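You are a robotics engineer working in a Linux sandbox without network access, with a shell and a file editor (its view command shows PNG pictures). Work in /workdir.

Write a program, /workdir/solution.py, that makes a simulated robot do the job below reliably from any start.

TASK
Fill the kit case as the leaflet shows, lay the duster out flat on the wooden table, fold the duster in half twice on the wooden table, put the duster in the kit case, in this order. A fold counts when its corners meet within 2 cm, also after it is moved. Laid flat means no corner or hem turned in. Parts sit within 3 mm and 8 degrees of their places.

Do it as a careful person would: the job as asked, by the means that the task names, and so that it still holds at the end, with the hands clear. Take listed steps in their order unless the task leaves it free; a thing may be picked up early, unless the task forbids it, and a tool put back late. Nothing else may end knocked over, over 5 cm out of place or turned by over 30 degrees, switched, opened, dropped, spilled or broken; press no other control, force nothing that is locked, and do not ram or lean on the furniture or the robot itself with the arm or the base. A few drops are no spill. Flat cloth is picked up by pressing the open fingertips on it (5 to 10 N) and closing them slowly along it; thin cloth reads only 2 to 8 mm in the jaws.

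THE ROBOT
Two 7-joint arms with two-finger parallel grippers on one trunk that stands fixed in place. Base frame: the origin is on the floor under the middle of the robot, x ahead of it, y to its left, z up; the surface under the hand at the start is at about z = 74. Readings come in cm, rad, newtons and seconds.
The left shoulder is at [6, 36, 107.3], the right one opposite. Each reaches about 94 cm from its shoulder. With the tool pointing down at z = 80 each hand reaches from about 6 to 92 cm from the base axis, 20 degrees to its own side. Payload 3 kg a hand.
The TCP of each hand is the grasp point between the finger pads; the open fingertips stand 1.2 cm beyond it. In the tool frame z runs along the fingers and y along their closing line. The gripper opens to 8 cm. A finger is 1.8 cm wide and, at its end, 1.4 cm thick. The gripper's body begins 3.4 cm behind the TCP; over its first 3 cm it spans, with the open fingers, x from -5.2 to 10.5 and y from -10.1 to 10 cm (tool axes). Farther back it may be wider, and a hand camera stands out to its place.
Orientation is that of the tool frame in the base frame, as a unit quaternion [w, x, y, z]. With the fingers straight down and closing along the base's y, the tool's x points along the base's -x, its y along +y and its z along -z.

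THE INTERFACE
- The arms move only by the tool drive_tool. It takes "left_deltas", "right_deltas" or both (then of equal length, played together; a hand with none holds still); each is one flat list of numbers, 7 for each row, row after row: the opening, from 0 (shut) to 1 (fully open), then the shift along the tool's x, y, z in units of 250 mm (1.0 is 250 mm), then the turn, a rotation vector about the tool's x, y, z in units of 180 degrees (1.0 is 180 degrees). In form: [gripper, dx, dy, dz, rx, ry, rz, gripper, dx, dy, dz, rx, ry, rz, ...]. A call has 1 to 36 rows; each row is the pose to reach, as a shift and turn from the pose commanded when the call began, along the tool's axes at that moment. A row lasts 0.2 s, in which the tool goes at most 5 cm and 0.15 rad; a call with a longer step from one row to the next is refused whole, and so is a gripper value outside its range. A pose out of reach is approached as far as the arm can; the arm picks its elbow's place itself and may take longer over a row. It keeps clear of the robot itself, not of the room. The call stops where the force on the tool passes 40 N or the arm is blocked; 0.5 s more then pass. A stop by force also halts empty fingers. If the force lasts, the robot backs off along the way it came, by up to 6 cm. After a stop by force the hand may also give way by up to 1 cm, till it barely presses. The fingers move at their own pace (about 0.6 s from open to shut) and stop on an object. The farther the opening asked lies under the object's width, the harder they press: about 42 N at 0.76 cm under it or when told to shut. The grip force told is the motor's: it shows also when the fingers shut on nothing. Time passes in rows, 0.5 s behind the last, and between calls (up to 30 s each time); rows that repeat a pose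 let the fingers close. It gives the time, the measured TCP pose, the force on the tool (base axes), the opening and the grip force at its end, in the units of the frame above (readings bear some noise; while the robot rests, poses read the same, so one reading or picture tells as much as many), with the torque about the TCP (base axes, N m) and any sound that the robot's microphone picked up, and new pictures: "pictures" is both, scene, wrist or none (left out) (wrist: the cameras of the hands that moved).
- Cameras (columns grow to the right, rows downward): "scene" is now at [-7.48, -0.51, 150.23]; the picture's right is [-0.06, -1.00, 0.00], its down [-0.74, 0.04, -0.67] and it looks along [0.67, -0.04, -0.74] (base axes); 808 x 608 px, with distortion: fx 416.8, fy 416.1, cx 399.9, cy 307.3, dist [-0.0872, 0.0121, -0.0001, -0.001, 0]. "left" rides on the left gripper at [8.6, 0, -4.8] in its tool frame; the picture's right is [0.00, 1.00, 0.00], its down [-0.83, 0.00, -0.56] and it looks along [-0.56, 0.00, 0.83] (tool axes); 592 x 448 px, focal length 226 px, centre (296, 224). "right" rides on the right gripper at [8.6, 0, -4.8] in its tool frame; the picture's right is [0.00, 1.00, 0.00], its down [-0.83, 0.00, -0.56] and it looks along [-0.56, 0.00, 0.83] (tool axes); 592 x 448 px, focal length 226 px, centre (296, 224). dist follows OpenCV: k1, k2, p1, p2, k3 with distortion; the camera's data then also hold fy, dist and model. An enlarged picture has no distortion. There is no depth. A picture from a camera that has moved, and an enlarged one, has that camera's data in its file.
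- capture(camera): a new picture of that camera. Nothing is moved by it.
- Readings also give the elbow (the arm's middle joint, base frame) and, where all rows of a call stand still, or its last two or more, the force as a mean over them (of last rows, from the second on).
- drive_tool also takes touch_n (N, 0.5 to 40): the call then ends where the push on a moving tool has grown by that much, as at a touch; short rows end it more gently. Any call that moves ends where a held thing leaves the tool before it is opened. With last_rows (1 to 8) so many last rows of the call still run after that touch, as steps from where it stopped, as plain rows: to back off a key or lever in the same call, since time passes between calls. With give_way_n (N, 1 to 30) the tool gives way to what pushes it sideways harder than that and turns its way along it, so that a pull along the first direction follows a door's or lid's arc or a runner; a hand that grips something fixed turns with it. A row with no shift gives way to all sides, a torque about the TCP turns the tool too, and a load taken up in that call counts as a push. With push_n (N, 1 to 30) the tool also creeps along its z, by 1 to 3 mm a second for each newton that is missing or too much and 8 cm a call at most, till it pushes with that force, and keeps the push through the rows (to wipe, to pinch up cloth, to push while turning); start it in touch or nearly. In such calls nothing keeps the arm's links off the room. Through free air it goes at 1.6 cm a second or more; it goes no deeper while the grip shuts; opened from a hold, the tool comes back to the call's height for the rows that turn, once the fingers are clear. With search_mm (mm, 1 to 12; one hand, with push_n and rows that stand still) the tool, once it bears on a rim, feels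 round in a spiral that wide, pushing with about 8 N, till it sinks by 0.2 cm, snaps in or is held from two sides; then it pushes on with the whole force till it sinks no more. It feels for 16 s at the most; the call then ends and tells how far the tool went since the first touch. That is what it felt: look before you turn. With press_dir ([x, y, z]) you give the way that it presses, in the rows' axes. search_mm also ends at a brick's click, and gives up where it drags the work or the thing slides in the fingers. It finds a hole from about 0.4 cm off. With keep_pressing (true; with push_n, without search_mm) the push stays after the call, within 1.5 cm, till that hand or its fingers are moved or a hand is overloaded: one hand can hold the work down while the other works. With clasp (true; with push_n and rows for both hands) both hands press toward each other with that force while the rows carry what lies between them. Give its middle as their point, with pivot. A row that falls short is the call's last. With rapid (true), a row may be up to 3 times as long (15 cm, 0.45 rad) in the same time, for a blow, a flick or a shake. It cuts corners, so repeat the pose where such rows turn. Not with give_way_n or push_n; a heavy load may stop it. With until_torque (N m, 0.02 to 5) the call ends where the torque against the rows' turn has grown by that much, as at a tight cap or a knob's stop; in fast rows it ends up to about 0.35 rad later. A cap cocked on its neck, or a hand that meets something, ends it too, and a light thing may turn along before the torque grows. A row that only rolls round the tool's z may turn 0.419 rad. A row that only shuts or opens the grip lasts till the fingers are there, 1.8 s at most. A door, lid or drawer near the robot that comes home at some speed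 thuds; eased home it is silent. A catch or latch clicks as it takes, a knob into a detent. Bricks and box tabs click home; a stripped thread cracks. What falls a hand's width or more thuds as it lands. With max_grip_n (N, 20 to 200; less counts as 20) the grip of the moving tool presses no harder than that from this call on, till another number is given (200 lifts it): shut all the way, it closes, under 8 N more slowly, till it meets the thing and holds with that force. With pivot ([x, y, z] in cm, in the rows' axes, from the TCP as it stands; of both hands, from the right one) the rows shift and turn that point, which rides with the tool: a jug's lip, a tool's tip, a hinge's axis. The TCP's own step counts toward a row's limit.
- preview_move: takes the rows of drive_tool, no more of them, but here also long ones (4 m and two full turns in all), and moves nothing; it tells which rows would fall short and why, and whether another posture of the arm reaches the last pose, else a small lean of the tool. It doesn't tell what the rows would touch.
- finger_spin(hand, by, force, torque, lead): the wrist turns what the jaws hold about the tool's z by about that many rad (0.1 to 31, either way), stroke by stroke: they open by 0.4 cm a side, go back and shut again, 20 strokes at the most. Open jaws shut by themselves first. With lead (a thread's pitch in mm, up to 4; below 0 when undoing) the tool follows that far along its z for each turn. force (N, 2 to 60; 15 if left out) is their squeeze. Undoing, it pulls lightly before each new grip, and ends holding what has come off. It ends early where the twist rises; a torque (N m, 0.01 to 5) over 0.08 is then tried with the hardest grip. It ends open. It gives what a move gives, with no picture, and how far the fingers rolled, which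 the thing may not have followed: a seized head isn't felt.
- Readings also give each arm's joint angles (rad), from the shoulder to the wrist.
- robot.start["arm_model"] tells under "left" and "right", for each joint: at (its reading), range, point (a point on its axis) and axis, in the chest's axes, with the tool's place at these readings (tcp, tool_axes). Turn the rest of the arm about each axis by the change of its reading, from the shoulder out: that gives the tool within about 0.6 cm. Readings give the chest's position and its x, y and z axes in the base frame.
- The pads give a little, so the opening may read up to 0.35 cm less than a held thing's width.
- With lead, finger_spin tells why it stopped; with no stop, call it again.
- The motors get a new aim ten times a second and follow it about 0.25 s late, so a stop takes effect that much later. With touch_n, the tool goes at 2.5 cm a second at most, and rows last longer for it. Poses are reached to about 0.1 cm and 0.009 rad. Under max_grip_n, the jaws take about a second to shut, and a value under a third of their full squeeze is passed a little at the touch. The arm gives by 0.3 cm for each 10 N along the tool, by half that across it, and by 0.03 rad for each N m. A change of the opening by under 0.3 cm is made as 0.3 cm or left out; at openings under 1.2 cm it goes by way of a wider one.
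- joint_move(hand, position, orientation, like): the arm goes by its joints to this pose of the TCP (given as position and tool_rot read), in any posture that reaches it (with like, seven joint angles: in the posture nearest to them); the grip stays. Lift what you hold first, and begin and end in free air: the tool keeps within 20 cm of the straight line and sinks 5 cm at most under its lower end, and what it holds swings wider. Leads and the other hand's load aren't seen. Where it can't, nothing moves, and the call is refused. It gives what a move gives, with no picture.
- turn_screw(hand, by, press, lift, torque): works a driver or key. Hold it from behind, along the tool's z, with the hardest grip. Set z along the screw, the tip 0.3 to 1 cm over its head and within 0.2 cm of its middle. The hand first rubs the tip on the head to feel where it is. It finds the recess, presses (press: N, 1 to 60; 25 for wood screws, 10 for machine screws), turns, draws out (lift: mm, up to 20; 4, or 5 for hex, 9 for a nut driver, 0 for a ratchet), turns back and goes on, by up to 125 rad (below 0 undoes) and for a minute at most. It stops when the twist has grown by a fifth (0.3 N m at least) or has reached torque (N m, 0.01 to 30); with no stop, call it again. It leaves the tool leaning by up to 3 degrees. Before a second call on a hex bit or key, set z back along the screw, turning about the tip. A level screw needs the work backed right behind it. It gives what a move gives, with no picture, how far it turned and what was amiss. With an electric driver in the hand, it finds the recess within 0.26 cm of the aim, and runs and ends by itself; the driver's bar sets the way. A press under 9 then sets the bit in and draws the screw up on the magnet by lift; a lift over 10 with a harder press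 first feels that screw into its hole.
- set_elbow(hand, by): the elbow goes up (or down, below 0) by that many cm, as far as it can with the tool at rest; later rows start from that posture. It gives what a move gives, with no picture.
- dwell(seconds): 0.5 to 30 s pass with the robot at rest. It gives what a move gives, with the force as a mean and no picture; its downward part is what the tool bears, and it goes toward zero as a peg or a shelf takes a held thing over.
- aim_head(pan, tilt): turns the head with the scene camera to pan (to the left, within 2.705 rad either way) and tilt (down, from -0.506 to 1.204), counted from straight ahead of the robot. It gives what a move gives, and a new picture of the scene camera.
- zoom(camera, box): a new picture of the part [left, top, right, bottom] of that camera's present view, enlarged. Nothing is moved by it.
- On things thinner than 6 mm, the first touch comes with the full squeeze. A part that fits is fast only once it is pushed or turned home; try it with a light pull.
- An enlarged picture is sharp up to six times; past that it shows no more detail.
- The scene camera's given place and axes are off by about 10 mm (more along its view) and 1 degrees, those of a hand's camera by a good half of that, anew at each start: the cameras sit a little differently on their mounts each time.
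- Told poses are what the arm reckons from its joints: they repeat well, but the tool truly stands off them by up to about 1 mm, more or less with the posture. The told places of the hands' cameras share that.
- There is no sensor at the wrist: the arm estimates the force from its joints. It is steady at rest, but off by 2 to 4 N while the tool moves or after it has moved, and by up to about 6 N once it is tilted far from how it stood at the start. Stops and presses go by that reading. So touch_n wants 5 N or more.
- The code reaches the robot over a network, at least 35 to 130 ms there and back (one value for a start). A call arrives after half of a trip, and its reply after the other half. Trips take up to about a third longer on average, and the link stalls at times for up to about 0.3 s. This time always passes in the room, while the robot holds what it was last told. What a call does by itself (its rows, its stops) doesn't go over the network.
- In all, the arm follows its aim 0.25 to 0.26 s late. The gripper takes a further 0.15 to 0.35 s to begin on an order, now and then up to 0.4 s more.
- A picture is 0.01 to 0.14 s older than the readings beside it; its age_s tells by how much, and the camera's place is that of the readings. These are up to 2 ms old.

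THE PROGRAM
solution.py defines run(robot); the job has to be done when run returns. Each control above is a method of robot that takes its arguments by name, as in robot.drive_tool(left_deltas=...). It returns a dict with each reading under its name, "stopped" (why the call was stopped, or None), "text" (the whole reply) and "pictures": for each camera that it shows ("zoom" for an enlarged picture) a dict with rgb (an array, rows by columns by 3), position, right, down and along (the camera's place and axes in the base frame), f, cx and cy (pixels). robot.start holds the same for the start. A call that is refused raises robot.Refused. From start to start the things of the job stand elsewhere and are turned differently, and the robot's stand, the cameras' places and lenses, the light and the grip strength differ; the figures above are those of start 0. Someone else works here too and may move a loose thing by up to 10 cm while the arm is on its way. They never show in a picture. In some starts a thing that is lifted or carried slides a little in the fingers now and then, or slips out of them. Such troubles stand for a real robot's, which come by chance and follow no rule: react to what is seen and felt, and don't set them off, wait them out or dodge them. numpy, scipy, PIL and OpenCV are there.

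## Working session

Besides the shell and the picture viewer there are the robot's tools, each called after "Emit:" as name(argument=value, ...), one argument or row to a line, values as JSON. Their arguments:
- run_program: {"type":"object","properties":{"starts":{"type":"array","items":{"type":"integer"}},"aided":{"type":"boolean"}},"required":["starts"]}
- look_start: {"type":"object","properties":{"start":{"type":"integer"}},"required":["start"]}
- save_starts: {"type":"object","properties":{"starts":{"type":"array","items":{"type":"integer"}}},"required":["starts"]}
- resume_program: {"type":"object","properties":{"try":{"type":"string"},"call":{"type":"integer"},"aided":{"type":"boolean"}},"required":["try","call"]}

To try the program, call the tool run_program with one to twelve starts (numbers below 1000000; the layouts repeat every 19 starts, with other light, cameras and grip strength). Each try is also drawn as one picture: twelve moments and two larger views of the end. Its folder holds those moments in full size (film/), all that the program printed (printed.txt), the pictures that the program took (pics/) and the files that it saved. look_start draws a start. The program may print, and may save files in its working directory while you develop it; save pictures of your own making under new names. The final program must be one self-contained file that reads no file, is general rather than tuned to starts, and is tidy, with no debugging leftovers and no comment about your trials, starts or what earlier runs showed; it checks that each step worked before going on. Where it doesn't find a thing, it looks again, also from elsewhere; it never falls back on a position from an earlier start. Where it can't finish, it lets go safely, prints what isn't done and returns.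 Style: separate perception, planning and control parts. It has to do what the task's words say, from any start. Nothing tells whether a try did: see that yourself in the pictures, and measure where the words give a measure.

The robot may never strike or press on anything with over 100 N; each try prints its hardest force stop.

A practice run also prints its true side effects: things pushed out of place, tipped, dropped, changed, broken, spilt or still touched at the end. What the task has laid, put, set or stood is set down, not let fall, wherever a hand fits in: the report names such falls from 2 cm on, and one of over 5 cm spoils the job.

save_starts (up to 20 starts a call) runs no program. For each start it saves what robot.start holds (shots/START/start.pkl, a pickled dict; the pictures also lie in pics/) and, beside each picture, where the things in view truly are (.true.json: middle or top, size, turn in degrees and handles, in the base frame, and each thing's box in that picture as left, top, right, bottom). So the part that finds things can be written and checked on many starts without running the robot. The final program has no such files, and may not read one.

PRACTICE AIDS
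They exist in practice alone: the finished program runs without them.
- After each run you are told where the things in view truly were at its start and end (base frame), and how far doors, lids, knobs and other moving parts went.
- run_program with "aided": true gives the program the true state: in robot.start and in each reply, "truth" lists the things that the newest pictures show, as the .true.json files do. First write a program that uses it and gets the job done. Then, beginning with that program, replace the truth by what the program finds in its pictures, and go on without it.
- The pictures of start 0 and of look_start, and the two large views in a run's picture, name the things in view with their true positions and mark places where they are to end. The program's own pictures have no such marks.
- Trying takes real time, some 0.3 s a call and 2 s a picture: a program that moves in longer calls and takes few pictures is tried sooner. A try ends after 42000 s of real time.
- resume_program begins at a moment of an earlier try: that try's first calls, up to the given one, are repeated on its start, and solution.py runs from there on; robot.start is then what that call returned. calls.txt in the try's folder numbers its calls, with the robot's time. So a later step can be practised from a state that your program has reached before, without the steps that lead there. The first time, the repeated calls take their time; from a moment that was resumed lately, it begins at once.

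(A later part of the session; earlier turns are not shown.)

```bash
cd /workdir && cat src/h_plan_duster.py src/e_sheet.py
```

```text
PINCH_Z = TABLE_Z + FINGERTIP + 0.2
HALF_FOLD = DUSTER_SIDE / 2


class Pinch:
    """Where open fingertips close on the cloth: pressed on it, or with no `push`, from either side of it."""

    def __init__(self, site, yaw, pitch, opening, push=7.0, floor=TABLE_Z):
        tips = Pose((0, 0, 0), yaw, pitch).place([0, 0, FINGERTIP])
        self.pose = resting(Pose(at(site, 0) - tips, yaw, pitch), opening, floor + 0.15)
        self.opening, self.push = opening, push

    def shifted(self, shift):
        other = copy.copy(self)
        other.pose = self.pose.shifted(shift)
        return other

    def fingertips(self):
        """The corners of the two fingertips' ends."""
        half = self.opening / 2
        return self.pose.place([[[x, side * y, FINGERTIP] for x in (-0.9, 0.9) for y in (half, half + 1.4)]
                                for side in (-1, 1)])


def poses_of(pinches):
    return {hand: pinch.pose for hand, pinch in pinches.items()}


class Pair:
    """Two hands that hold the duster between them, and move as one."""

    def __init__(self, step):
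        across = (step["left"].position - step["right"].position)[:2]
        self.middle = (step["left"].position + step["right"].position)[:2] / 2
        self.span = float(np.linalg.norm(across))
        self.turn = wrap(bearing(across) - 90)
        self.angles = {hand: unwound(hand, step[hand]).angles - [self.turn, 0, 0] for hand in HANDS}

    def eased(self, share, lean):
        """The pair with its hands turned along the held edge by a share, and leaning toward the robot."""
        pair = copy.copy(self)
        pair.angles = {hand: np.array([yaw - share * wrap(yaw, 180), -lean * np.sign(heading(yaw)[0]), 0])
                       for hand, (yaw, _, _) in self.angles.items()}
        return pair

    def step(self, middle, z, span=None, turn=0.0):
        half = heading(90 + turn) * (self.span if span is None else span) / 2
        return {hand: leaned_into_reach(hand, Pose(at(middle + SIDE[hand] * half, z),
                                                   *self.angles[hand] + [turn, 0, 0]))
                for hand in HANDS}

    def can_turn(self, middle, turn=0.0):
        """Whether both wrists get to this turn without unwinding."""
        return all(abs(self.angles[hand][0] + turn - WRIST_MIDDLE[hand]
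                       - bearing(pose.position - SHOULDER[hand])) < 150
                   for hand, pose in self.step(middle, 100, None, turn).items())

    def swing(self, middle, low, high, turn=0.0):
        """Steps that lift the duster straight up to `low`, then carry and turn it on the way up."""
        return [self.step(self.middle + (middle - self.middle) * share, low + (high - low) * share ** 0.7,
                          None, self.turn + (turn - self.turn) * share) for share in np.linspace(0, 1, 6)]


def landed(step):
    """The step with the hands so low that their fingers can just open."""
    return {hand: resting(pose, 7.0, TABLE_Z + 0.45) for hand, pose in step.items()}


class Spread:
    """A plan to hold the duster up taut by two tips, and to draw it down on the table.

    Its lower edge lands at x = `first`, and the hands end at x = `last`.
    """

    def __init__(self, pinches, pair, lane, first, last, drop):
        self.pinches, self.pair, self.lane, self.first, self.last = pinches, pair, lane, first, last
        self.way = np.sign(last - first)
        self.touch_z = PINCH_Z + drop
        self.hang = np.array([min(first, last) + (16 if self.way > 0 else 12), lane])

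    def lift(self):
        return Pair(poses_of(self.pinches)).swing(self.hang, 90, self.touch_z + 2.5)

    def stretched(self):
        pair = Pair(poses_of(self.pinches))
        return pair.step(self.hang, self.touch_z + 2.5, min(pair.span + 14, 44))

    def lay(self, span):
        first, last, way, z = self.first, self.last, self.way, self.touch_z
        slope = np.linspace((first + way * 3.5, z - 2), (last - way * 1.5, PINCH_Z + 1.5), 4)
        steps = [self.pair.step((x, self.lane + max(span - 31, 0) / 2), height, span)
                 for x, height in ((first, z + 2.5), (first + way * 0.5, z), *slope, (last, PINCH_Z))]
        return steps[:-1] + [landed(steps[-1])]


class Fold:
    """A plan to lift the duster by its middle line, and to lay it down doubled round `centre`.

    The hanging halves are drawn in over the table's front edge, which brushes both backward.
    Where they bend on to the table, the layers shift against each other; so the hands lean
    forward, and bend them as much the other way.
    """
    LEAN = 72

    def __init__(self, pinches, front, centre, stretch, parting):
        self.lean = self.LEAN
        self.pinches, self.front, self.centre = pinches, front, centre
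        self.parting = parting       # how far the fingers open as they push the crease over
        self.pair = Pair(poses_of(pinches))
        self.pair.span += stretch
        self.gathered = max(pinch.opening for pinch in pinches.values()) / 2

    def leaning(self, x, z):
        """A step in which the hands lean as far as the table and their reach let them."""
        upright = self.pair.step(np.array([x, self.centre[1]]), z)
        for lean in range(self.lean, -1, -3):
            step = {hand: pose.turned([0, 1, 0], lean) for hand, pose in upright.items()}
            if all(clearance([], pose, 0.0) > 0.8 and arm_stretch(hand, pose) < 70 for hand, pose in step.items()):
                break
        return step

    def lift(self):
        z = PINCH_Z + HALF_FOLD - self.gathered + 3.2
        return self.pair.swing(np.array([self.front + 5, self.centre[1]]), z, z) + [
            self.leaning(self.front + x, z) for x in (2, -0.5)]

    def lay(self):
        z = PINCH_Z + HALF_FOLD - self.gathered - 3.5
        end = self.centre + [HALF_FOLD / 2 - self.gathered + 0.7, 0]
        places = [(self.front - 0.5, z), (self.front + 4, z),
                  *np.linspace((self.front + 9, z), (end[0], PINCH_Z + 0.9), 6)[:-1]]
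        return [self.leaning(*place) for place in places] + [landed(self.pair.step(end, PINCH_Z))]


class Scoop:
    """A plan to take the folded duster by its four corners, which hang over the table's front edge.

    The right hand's fingers point along the bearing `way`, and down. One of them comes up
    under the corners, and the other closes down on them.
    """
    OVERHANG, ROLL = 2.7, 38

    def __init__(self, front, y, way):
        self.attitude = Pose((0, 0, 0), way + 90, 0, -self.ROLL)
        self.corner = np.array([front - 0.35 - 0.9 * abs(heading(way)[1]), y, TABLE_Z])
        self.pitch = -45 - way       # the hand's pitch when the duster's diagonal hangs plumb

    def step(self, under, up, opening=FULL_OPENING):
        """The step in which the lower fingertip is so far under the corners, and so far above the table."""
        fingertip = self.attitude.place([0, opening / 2, FINGERTIP])
        return {"right": self.attitude.moved_to(self.corner + [0, -under, up] - fingertip)}

    def way_in(self):
        return [self.step(*place) for place in ((-3, 6), (-3, -3), (1.7, -3), (2.0, -1.2), (2.9, 0.6))]

    def closing(self):
        """(step, opening) with which the jaws shut, while the lower finger keeps its place under the cloth."""
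        return [(self.step(2.9, 0.6 + (FULL_OPENING - opening) * 0.15, max(opening, 0.6)), opening)
                for opening in (*np.linspace(FULL_OPENING, 0.6, 9)[1:], 0.0)]

    def lift(self):
        """Steps that peel the duster off the table along its diagonal."""
        start, inward = self.closing()[-1][0]["right"].position, at(heading(-45), 0)
        return [{"right": leaned_into_reach("right", Pose(start + inward * along + UP * up, 45, pitch, roll))}
                for along, up, pitch, roll in ((2, 5, self.pitch / 2, -30), (7, 13, self.pitch, -15),
                                               (14, 26, self.pitch, 0))]


def hems(sheet):
    """(cost, tip, tip) of the stretches of the outline that may be hems, counter-clockwise."""
    ends = [sheet.tip_at(tip.index + way * int(run / OUTLINE_STEP - 3))
            for tip in sheet.tips if tip.crisp for way, run in zip((-1, 1), tip.runs)]
    ends = [end for end in ends if dist(end.place, sheet.tip_near(end.place).place) > 4]
    found = []
    for a, b in itertools.permutations(sheet.tips + ends, 2):
        length, count = dist(a.place, b.place), (b.index - a.index) % len(sheet.outline)
        crisp = a.crisp + b.crisp
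        if (DUSTER_SIDE - (14 if crisp else 7) < length < DUSTER_SIDE + 2.5
                and count * OUTLINE_STEP < 1.4 * length):
            blunt = sum(np.clip(tip.angle - 95, 0, 45) + max(75 - tip.angle, 0) / 2 for tip in (a, b))
            found.append((abs(length - DUSTER_SIDE) * (0.5 if crisp else 1) + blunt / 12 - 6 * crisp
                          + sheet.bulge(sheet.stretch(a.index, count)), a, b))
    return found


def likely_corners(sheet):
    """The tips: first those that stand out like the duster's own corners and lie near the robot."""
    return cheapest((max(tip.angle, 90) - 40 * tip.crisp - 4 * np.clip(min(tip.runs), 10, 20)
                     - 2 * dist(tip.place, sheet.middle) + tip.place[0], tip) for tip in sheet.tips)


def kite_flank(sheet, head):
    """The point on the side of the trailing end, after the duster was dragged by `head`."""
    spokes = sheet.outline - head.place
    reach = np.linalg.norm(spokes, axis=1)
    aside = np.abs(spokes @ perp(unit(spokes[reach.argmax()])))
    return sheet.tip_at(int(np.where(reach > min(DUSTER_SIDE, reach.max() - 3), aside, -1).argmax()))


class DusterPlanner:
    """Works out where the hands take the duster, and where they lay it down."""

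    def __init__(self, table, case):
        self.table, self.case = table, case
        self.obstacles = fixtures(table) + case_solids(case) + [
            Solid.box(case.place([ROW_X, 0], TABLE_Z), [3.0, 10.0, 10.0], about(UP, case.yaw))]
        self.case_side = case.place([CASE_HALF, CASE_HALF * [-1, 1]])[:, 1].max()
        self.lane = max(self.case_side + 20, 0.0)
        self.peeling = False         # whether only the top one of the duster's layers is to be taken
        self.refused = []            # (hand, pose) of pinches that the arms couldn't get to

    def allows(self, pinches):
        """Whether the hands fit at these pinches, with their fingertips on the table."""
        step = poses_of(pinches)
        if any(hand in step and dist(step[hand].position, pose.position) < 2
               and dist(step[hand].axes, pose.axes) < 0.15 for hand, pose in self.refused):
            return False
        return (all(self.table.holds(pinch.fingertips(), -0.3).all()
                    and is_free(self.obstacles, {hand: pinch.pose}, pinch.opening)
                    for hand, pinch in pinches.items())
                and (len(step) < 2 or min(arms_gap({hand: pose.raised_to(z) for hand, pose in step.items()})
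                                          for z in (PINCH_Z, 90)) > 0.6))

    def easiest(self, hand, pinches, shift=np.zeros(3)):
        """(cost, pinch) of the pinch that suits the arm best among those that fit, also when shifted; or None."""
        rated = sorted(((abs(pinch.pose.angles[1]) / 12 + strain(hand, pinch.pose), pinch) for pinch in pinches),
                       key=lambda choice: choice[0])
        return next(((cost, pinch) for cost, pinch in rated if self.allows({hand: pinch})
                     and (not shift.any() or self.allows({hand: pinch.shifted(shift)}))), None)

    def pinches(self, hand, sheet, tip):
        """(cost, pinch) of the ways to take a tip: best from either side of it, else along one of its edges."""
        half, pointed = np.radians(tip.angle / 2), tip.angle < 125
        depth = np.clip(2.1 / np.tan(half), 1.3, 3.5)
        ways = [(abs(skew) / 8, skew, depth, 0.55 * np.sign(skew) * np.sin(2 * half), 7.5 if pointed else 5.0)
                for skew in (0, -15, 15)]
        if pointed:
            along = 2.0 + 1.4 / np.tan(2 * half)
            ways += [(5.0, side * (90 - tip.angle / 2), along * np.cos(half) + 1.4 * np.sin(half),
                      side * (along * np.sin(half) - 1.4 * np.cos(half)), 5.0) for side in (-1, 1)]
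        if self.peeling or (sheet.area < 620 and abs(tip.angle - 90) < 18 and min(tip.runs) > 24):
            ways = [(abs(skew) / 15, skew, 4.0, 0.0, 4.5) for skew in (0, -20, 20)]
        choices = []
        for (cost, skew, inside, aside, opening), flip in itertools.product(ways, (0, 180)):
            for more in (0, 1, 2, 3.5, 5):
                site = tip.place + tip.inward * (inside + more) - perp(tip.inward) * aside
                choice = self.easiest(hand, (Pinch(site, bearing(tip.inward) + skew + flip, pitch, opening,
                                                   floor=self.case.floor(site)) for pitch in (0, -12, 12, -24, 24)))
                if choice:
                    choices.append((cost + more + choice[0] + (wrist_turn(hand, choice[1].pose) / 150) ** 2, choice[1]))
                    break
        for _, pinch in choices:
            if max(sheet.depth(corners).max() for corners in pinch.fingertips()) < 0.25:
                pinch.push = 0.0
        return choices

    def drag(self, hand):
        """Steps that hang the duster from one hand and draw it out along the table, to the left."""
        x, y = max(self.table.front + 16, 46), np.clip(self.case_side + 10, -16, self.table.left - 52)
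        places = ((x, y, 123), (x, y + 3, 118), (x, y + 24, 94), (x, y + 45, PINCH_Z + 1))
        if hand == "right":
            places = ((x - 4, self.lane - 5, 116), (x, self.lane, 100), (x, self.lane + 12, PINCH_Z + 2))
        return [{hand: leaned_into_reach(hand, Pose(place, WRIST_MIDDLE[hand]))} for place in places]

    def spread(self, sheet, a, b, is_hem):
        """The best plan to spread the duster from two tips, or None.

        A hem is laid with the same face up if that can be done, since turning it over twists its corners.
        """
        rated = []
        for behind, tips in ((False, (a, b)), (True, (b, a))):
            turn = wrap(bearing(tips[0].place - tips[1].place) - 90)
            choices = (self.pinches(hand, sheet, tip) if abs(turn) < 115 else [] for hand, tip in zip(HANDS, tips))
            for (first, left), (second, right) in itertools.product(*choices):
                askew = sum(abs(wrap(pinch.pose.yaw - turn)) for pinch in (left, right))
                rated.append((first + second + (turn / 70) ** 2 + askew / 120 + 3 * (behind and is_hem),
                              ({"left": left, "right": right}, behind and is_hem)))
        middle, across = (self.table.front + 14, self.lane + 4), perp(unit(b.place - a.place))
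        options = list(itertools.islice(
            ((pinches, away) for pinches, away in cheapest(rated)
             if Pair(poses_of(pinches)).can_turn(middle) and self.allows(pinches)), 10))
        plans = (self.fit_spread(pinches, away, abs((Pair(poses_of(pinches)).middle - a.place) @ across), is_hem)
< truncated lines 285-292 >
... 4, 8])):
            back = self.table.clear_to(lane - 19, lane + 19) - 0.7
            margin = np.clip(back - front - DUSTER_SIDE - 0.5, 1.7, 3.5) if is_hem else 9.0
            first, last = min(back, front + 42), front + margin + inset
            if away:
                first, last = front - 4, front + margin + DUSTER_SIDE - inset
            plan = Spread(pinches, pair.eased(*ease), lane, first, last, DUSTER_SIDE - inset)
            steps = plan.lay(DUSTER_SIDE - 2.5)
            if all(plan.pair.can_turn(np.array([x, lane])) and is_free(self.obstacles, step, 7.0)
                   for x, step in ((last, steps[-1]), (first, steps[0]))) and all(
                       is_free(self.obstacles, step) for step in plan.lift()[1::2]):
                return plan
        return None

    def stroke(self, hand, site, shift):
        """The press of shut fingertips on a site, from which they are free to slide by `shift`; or None."""
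        for yaws in ((0, 180), (30, -30, 60, -60, 90, -90)):
            choice = self.easiest(hand, (Pinch(site, yaw, pitch, 0.0, 6.0) for yaw in yaws
                                         for pitch in (0, 8, -8, 16, -16)), shift)
            if choice:
                return choice[1]
        return None

    def smoothing(self, sheet):
        """(presses, shifts) that draw the corners of a nearly flat duster out square, two at a time."""
        corners = sheet.quadrilateral()
        middle = corners.mean(0)
        turn = np.mean([wrap(bearing(corner - middle) - 45, 90) for corner in corners])
        spokes = heading(turn - 45 + 90 * np.arange(4)).T
        tips = np.array([max(corner, sheet.outline[(sheet.outline @ spoke).argmax()], key=spoke.dot)
                         for corner, spoke in zip(corners, spokes)])
        square = spokes * (DUSTER_SIDE + 0.4) / np.sqrt(2)
        back = self.table.clear_to(middle[1] - 19, middle[1] + 19)
        middle[0] = min(max(middle[0], self.table.front + 1 + square[:, 0].max()), back - 1.5 - square[:, 0].max())
        shifts, strokes = middle + square - tips, []
        for way, ends in sorted(((1, [1, 0]), (-1, [2, 3])), key=lambda hem: hem[0] * shifts[hem[1], 0].sum()):
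            pulls = {hand: np.array([way * max(way * shifts[k, 0], 0), shifts[k, 1], 0]) for hand, k in zip(HANDS, ends)}
            presses = {hand: self.stroke(hand, tips[k] - spokes[k] * 2.7, pulls[hand]) for hand, k in zip(HANDS, ends)}
            if all(presses.values()) and self.allows(presses):
                strokes.append((presses, pulls))
        return strokes

    def fit_fold(self, pinches, centre, half_width, stretch, parting):
        """The plan that lays the doubled duster round `centre`, if it and the hands have room there."""
        plan = Fold(pinches, self.table.front, centre, stretch, parting)
        if (centre[1] - half_width > self.case_side + 1.5 and plan.pair.can_turn(centre)
                and all(is_free(self.obstacles, step, 3.0) for step in plan.lift()[-3:] + plan.lay())):
            return plan
        return None

    def first_fold(self, corners, trailing):
        """The plan for the flat duster with these corners, or None.

        The middle line is measured from the hem that trailed, since that one lies without slack.
        """
        ends = {}
        for hand, far, near in (("right", *corners[[0, 3]]), ("left", *corners[[1, 2]])):
            slack = np.clip(DUSTER_SIDE - dist(far, near), 0, 1.2)
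            ends[hand] = (far + near) / 2 + unit(near - far) * trailing * slack / 2
        across = unit(ends["left"] - ends["right"])
        choices = {hand: self.easiest(hand, (Pinch(end - SIDE[hand] * across * 1.3, bearing(-SIDE[hand] * across),
                                                   pitch, 5.5) for pitch in (0, 8, 14)))
                   for hand, end in ends.items()}
        pinches = {hand: choice[1] for hand, choice in choices.items() if choice}
        spots = cheapest((abs(x - max(14, 50 - self.table.front)) + abs(y - 4) / 2, (x, y))
                         for x in (12.5, 14, 16, 18, 20, 22) for y in (1, 4, 7, 10, 13))
        if len(pinches) < 2 or not self.allows(pinches):
            return None
        for margin, (x, y) in itertools.product((2.0, 0.8), spots):
            centre, half = np.array([self.table.front + x, self.lane + y]), np.array([HALF_FOLD / 2, 0])
            if all(self.second_fold(centre + off + half, centre + off - half)
                   for off in margin * np.array([[1, -1], [1, 0.6], [-0.6, 0]])):
                plan = self.fit_fold(pinches, centre, HALF_FOLD, 0.0, 3.0)
                if plan:
                    return plan
        return None

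    def second_fold(self, crease, hem):
        """The plan for the strip, from the middles of its crease and of its hems, or None.

        The hands lean outward, so that their fingertips bite with an edge and gather both layers.
        """
        inward = unit(crease - hem)
        for lean in (18, 14, 10):
            pinches = {"left": Pinch(hem + inward * 1.7, bearing(inward), -20, FULL_OPENING, 9.0),
                       "right": Pinch(crease - inward * 1.55, bearing(-inward), -lean, 6.8, 9.0)}
            for x, y in itertools.product((15, 13.5), (2, 5, -1, 8)) if self.allows(pinches) else ():
                centre = np.array([self.table.front + x, self.lane + y])
                plan = self.fit_fold(pinches, centre, HALF_FOLD / 2 + 3, 0.8, FULL_OPENING)
                if plan:
                    return plan
        return None

    def overhang(self, square):
        """How far the folded duster's four corners stand out over the table's front edge."""
        return self.table.front - square.quadrilateral()[2, 0]

    def slide(self, square):
        """(press, shift) with which the left hand draws the folded duster's corners over the edge, or None."""
        corners = square.quadrilateral()
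        near, shift = corners[2:].mean(0), np.array([self.overhang(square) - Scoop.OVERHANG, 0, 0])
        site = near + unit(corners[:2].mean(0) - near) * 6.2
        choice = self.easiest("left", (Pinch(site, 0, pitch, 6.5, 5.0) for pitch in (0, 8, 16)), shift)
        return choice and (choice[1], shift)

    def scoops(self, square):
        """The plans to take the folded duster by its overhanging corners, the best first."""
        return [Scoop(self.table.front, square.quadrilateral()[2, 1], way) for way in (-58, -64, -70)]

    def in_tray(self, along, up, pitch, roll, opening=0.0):
        """A step over the tray's diagonal, in which the hand keeps as much of its pitch as it has room for."""
        place = self.case.place(TRAY_MIDDLE + heading(-45) * along, TRAY_Z + up)
        poses = [leaned_into_reach("right", Pose(place, self.case.yaw + 45, less, roll))
                 for less in np.linspace(pitch, 0, 8)]
        return {"right": max(poses, key=lambda pose: min(clearance(self.obstacles, pose, opening), 0.6))}

    def stow(self, scoop):
        """Steps that lay the hanging duster in the tray, from its far right corner to its near left."""
        return [self.in_tray(along, up, scoop.pitch, roll) for along, up, roll in (
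            (9, 28, 0), (9, 22, 0), (3, 17, -8), (-3, 10.5, -15), (-6.8, 5, -15), (-7.2, 2.7, -15))]

    def is_stowed(self, sheet):
        """Whether this is the outline of the duster lying neatly folded on the tray's floor."""
        inside = np.abs(self.case.local(sheet.outline) - TRAY_MIDDLE) < TRAY_HALF + 0.5
        return bool(inside.all()) and sheet.is_quarter()

    def leave(self, scoop):
        """(step, opening) with which the upper finger lays the held corners over, and the hand leaves the tray."""
        places = [*np.linspace((-7.2, 2.7, -15, 0), (-10, 4.4, -10, 4), 7)[1:],
                  *np.linspace((-10, 4.4, -10, 4), (-12, 9, 0, 4), 6)[1:]]
        return [(self.in_tray(along, up, scoop.pitch / 2, roll, opening), opening) for along, up, roll, opening in places]


DUSTER_SIDE = 33.3
OUTLINE_STEP = 0.25


class Tip:
    """A convex corner of the duster's outline; `crisp` if two hems lie flat and meet in it."""

    def __init__(self, index, place, angle, inward, runs=(0.0, 0.0), crisp=False):
        self.index, self.place, self.angle, self.inward = index, place, angle, inward
        self.runs, self.crisp = runs, crisp


class Sheet:
    """The duster's outline as it is seen from above."""

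    def __init__(self, plan, threshold):
        self.low, self.cell = plan.low, plan.cell
        blue = cv2.GaussianBlur(blueness(plan.rgb), (0, 0), 1) * plan.seen
        mask = ndimage.binary_opening(blue > threshold, iterations=2)
        mask = ndimage.binary_fill_holes(largest_patch(mask, blue > 0.33))
        self.area = mask.sum() * self.cell ** 2
        self.found = self.area > 60
        if not self.found:
            return
        self.cut = not ndimage.binary_erosion(plan.seen, iterations=3)[mask].all()
        self.middle = plan.places[mask].mean(0)
        self.inside = self.cell * np.where(mask, ndimage.distance_transform_edt(mask) - 0.5,
                                           0.5 - ndimage.distance_transform_edt(~mask))
        self.outline = self.trace(mask)
        self.tips = self.find_tips()

    def trace(self, mask):
        """Evenly spaced points round the mask, counter-clockwise."""
        contours = cv2.findContours(np.uint8(mask), cv2.RETR_EXTERNAL, cv2.CHAIN_APPROX_NONE)[0]
        ring = self.low + self.cell * max(contours, key=len)[:, 0, ::-1]
        if cv2.contourArea(np.float32(ring), True) < 0:
            ring = ring[::-1]
        ring = ndimage.uniform_filter1d(ring, 3, axis=0, mode="wrap")
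        way = np.r_[0, np.cumsum(np.linalg.norm(np.diff(ring, axis=0), axis=1))]
        steps = np.arange(0, way[-1], OUTLINE_STEP)
        return np.stack([np.interp(steps, way, ring[:, k]) for k in (0, 1)], 1)

    def depth(self, points):
        """How far points lie inside the outline."""
        cells = (np.asarray(points, float)[..., :2] - self.low) / self.cell
        return ndimage.map_coordinates(self.inside, np.moveaxis(np.atleast_2d(cells), -1, 0),
                                       order=1, cval=-9.0)

    def stretch(self, first, count):
        return self.outline[(first + np.sign(count) * np.arange(abs(count) + 1)) % len(self.outline)]

    @staticmethod
    def bulge(line):
        """How far a stretch of the outline strays from its chord."""
        return float(np.abs((line - line[0]) @ perp(unit(line[-1] - line[0]))).max())

    def straight_run(self, index, way):
        count = 8
        while count < 150 and self.bulge(self.stretch(index, way * (count + 4))) < 0.8:
            count += 4
        return count * OUTLINE_STEP

    def find_tips(self, span=12):
        ahead, behind = (np.roll(self.outline, k, 0) - self.outline for k in (-span, span))
        angles = np.degrees(np.arctan2(behind[:, 1], behind[:, 0])
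                            - np.arctan2(ahead[:, 1], ahead[:, 0])) % 360
        sharpest = ndimage.minimum_filter1d(angles, 2 * span + 1, mode="wrap")
        return [Tip(i, self.outline[i], angles[i], heading(bearing(ahead[i]) + angles[i] / 2),
                    (self.straight_run(i, -1), self.straight_run(i, 1)), self.is_crisp(i))
                for i in np.flatnonzero((angles == sharpest) & (angles < 140))]

    def is_crisp(self, index):
        sides = [self.stretch(index + 4 * way, 28 * way) for way in (-1, 1)]
        ways = [unit(side[-6:].mean(0) - side[:6].mean(0)) for side in sides]
        across = [side @ perp(way) for side, way in zip(sides, ways)]
        if max(np.abs(values - values.mean()).max() for values in across) > 0.19 or abs(
                ways[0] @ ways[1]) > 0.3:
            return False
        apex = np.linalg.solve([perp(way) for way in ways], [values.mean() for values in across])
        return dist(apex, self.outline[index]) < 0.55

    def tip_near(self, point):
        return min(self.tips, key=lambda tip: dist(tip.place, point[:2]))

    def tip_at(self, index):
        """Any point of the outline, treated as a tip."""
        index %= len(self.outline)
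        along = unit(self.stretch(index, 8)[-1] - self.stretch(index, -8)[-1])
        return Tip(index, self.outline[index], 180.0, perp(along))

    def quadrilateral(self):
        """The corners of the four straight lines that most of the outline follows.

        They run counter-clockwise from the far right one.
        """
        box = cv2.boxPoints(cv2.minAreaRect(np.float32(self.outline)))
        angles = wrap(bearing(box[1] - box[0]), 90) + np.array([0.0, 90, 180, 270])
        offsets = (self.outline @ heading(angles)).max(0)
        for _ in range(3):
            side = (self.outline @ heading(angles) - offsets).argmax(1)
            fit = optimize.least_squares(
                lambda q: np.r_[(self.outline * heading(q[4:][side]).T).sum(1) - q[side],
                                (q[4:] - angles) / 20],
                [*offsets, *angles], loss="soft_l1", f_scale=0.2).x
            offsets, angles = fit[:4], fit[4:]
        return np.array([np.linalg.solve(heading(angles[[k - 1, k]]).T, offsets[[k - 1, k]])
                         for k in range(4)])

    def sides(self):
        corners = self.quadrilateral()
        return np.linalg.norm(corners - np.roll(corners, 1, 0), axis=1)

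    def bluntness(self):
        """How far the outline keeps away from a corner of its four sides, at its worst."""
        return float(-self.depth(self.quadrilateral()).min())

    def shortfall(self):
        """How far the outline falls short of the duster's full spread, at its worst."""
        corners = self.quadrilateral()
        rim = np.linspace(corners, np.roll(corners, 1, 0), 20).reshape(-1, 2)
        return float(max(-self.depth(rim).min(), (DUSTER_SIDE - self.sides().min()) * 0.6))

    def reach(self, start, way):
        """How far the outline lies from a point inside it, in the direction `way`."""
        lengths = np.arange(0, 50, 0.05)
        return float(lengths[np.argmax(self.depth(start + np.outer(lengths, way)) < 0)])

    def middle_line(self):
        """For the duster folded once, its hems toward the robot: the middles of its crease and hems.

        None if the outline isn't that of a half.
        """
        corners, sides = self.quadrilateral(), self.sides()
        if np.abs(sides[1::2] - DUSTER_SIDE).max() > 1.5 or np.abs(sides[::2] - 16).max() > 1.7:
            return None
        crease, hem = corners[:2].mean(0), corners[2:].mean(0)
        out = unit(hem - crease)
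        beyond = min(self.reach(hem - out * 4 + perp(out) * aside, out) for aside in (-4.6, 4.6)) - 4
        return crease, hem + out * beyond

    def is_quarter(self):
        """Whether the outline is that of the duster neatly folded twice."""
        return bool(np.all(np.abs(self.sides() - 16.4) < 1.3) and self.area < 287)
```

```bash
cd /workdir; ls dev runs | head -150
```

```text
dev:
base.py
brief.py
build.sh
c1.py
c10.py
c11.py
c12.py
c13.py
c14.py
c15.py
c16.py
c17.py
c18.py
c19.py
c2.py
c20.py
c21.py
c22.py
c23.py
c24.py
c3.py
c4.py
c5.py
c6.py
c7.py
c8.py
c9.py
cam.py
counter
crop.py
d1.py
d2.py
d3.py
d4.py
d4lab.py
e1.py
e2.py
e3.py
e4.py
e5.py
e6.py
f1.py
f2.py
f3.py
find_held.py
g1.py
k1.py
k2.py
k3.py
kit.py
kitdata.py
lab.py
last.sh
layouts.pkl
mont.py
mounts.pkl
p1.py
pick.py
pinchstat.py
r.py
r1.py
r2.py
r3.py
r4.py
r5.py
r6.py
r7.py
resume.py
s1.py
scenes.py
setups.py
shots.py
signed.py
spy.py
t_bias.py
t_cal.py
t_corner.py
t_f2.py
t_fold1.py
t_fold2.py
t_folds.py
t_k1.py
t_k10.py
t_k11.py
t_k12.py
t_k2.py
t_k3.py
t_k4.py
t_k5.py
t_k6.py
t_k7.py
t_k8.py
t_k9.py
t_kit.py
t_layout.py
t_lays.py
t_lie.py
t_none.py
t_off.py
t_p0.py
t_p1.py
t_p2.py
t_pairs.py
t_ph.py
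t_plan.py
t_plat.py
t_prof.py
t_q6.py
t_replay.py
t_samp.py
t_scoop.py
t_sheet.py
t_sill.py
t_smooth.py
t_spread.py
t_sq.py
t_tab2.py
t_tab3.py
t_table.py
t_table0.py
t_tray.py
t_tuck.py
t_wall.py
t_why.py
tops.py
work.py
x_cloth.py

runs:
002_start0
003_start0
004_start0
004_start1
004_start3
004_start4
005_start0
005_start1
005_start13
005_start2
005_start3
005_start6
005_start7
005_start8
006_start3
007_start0
007_start1
007_start15
007_start16
007_start17
```

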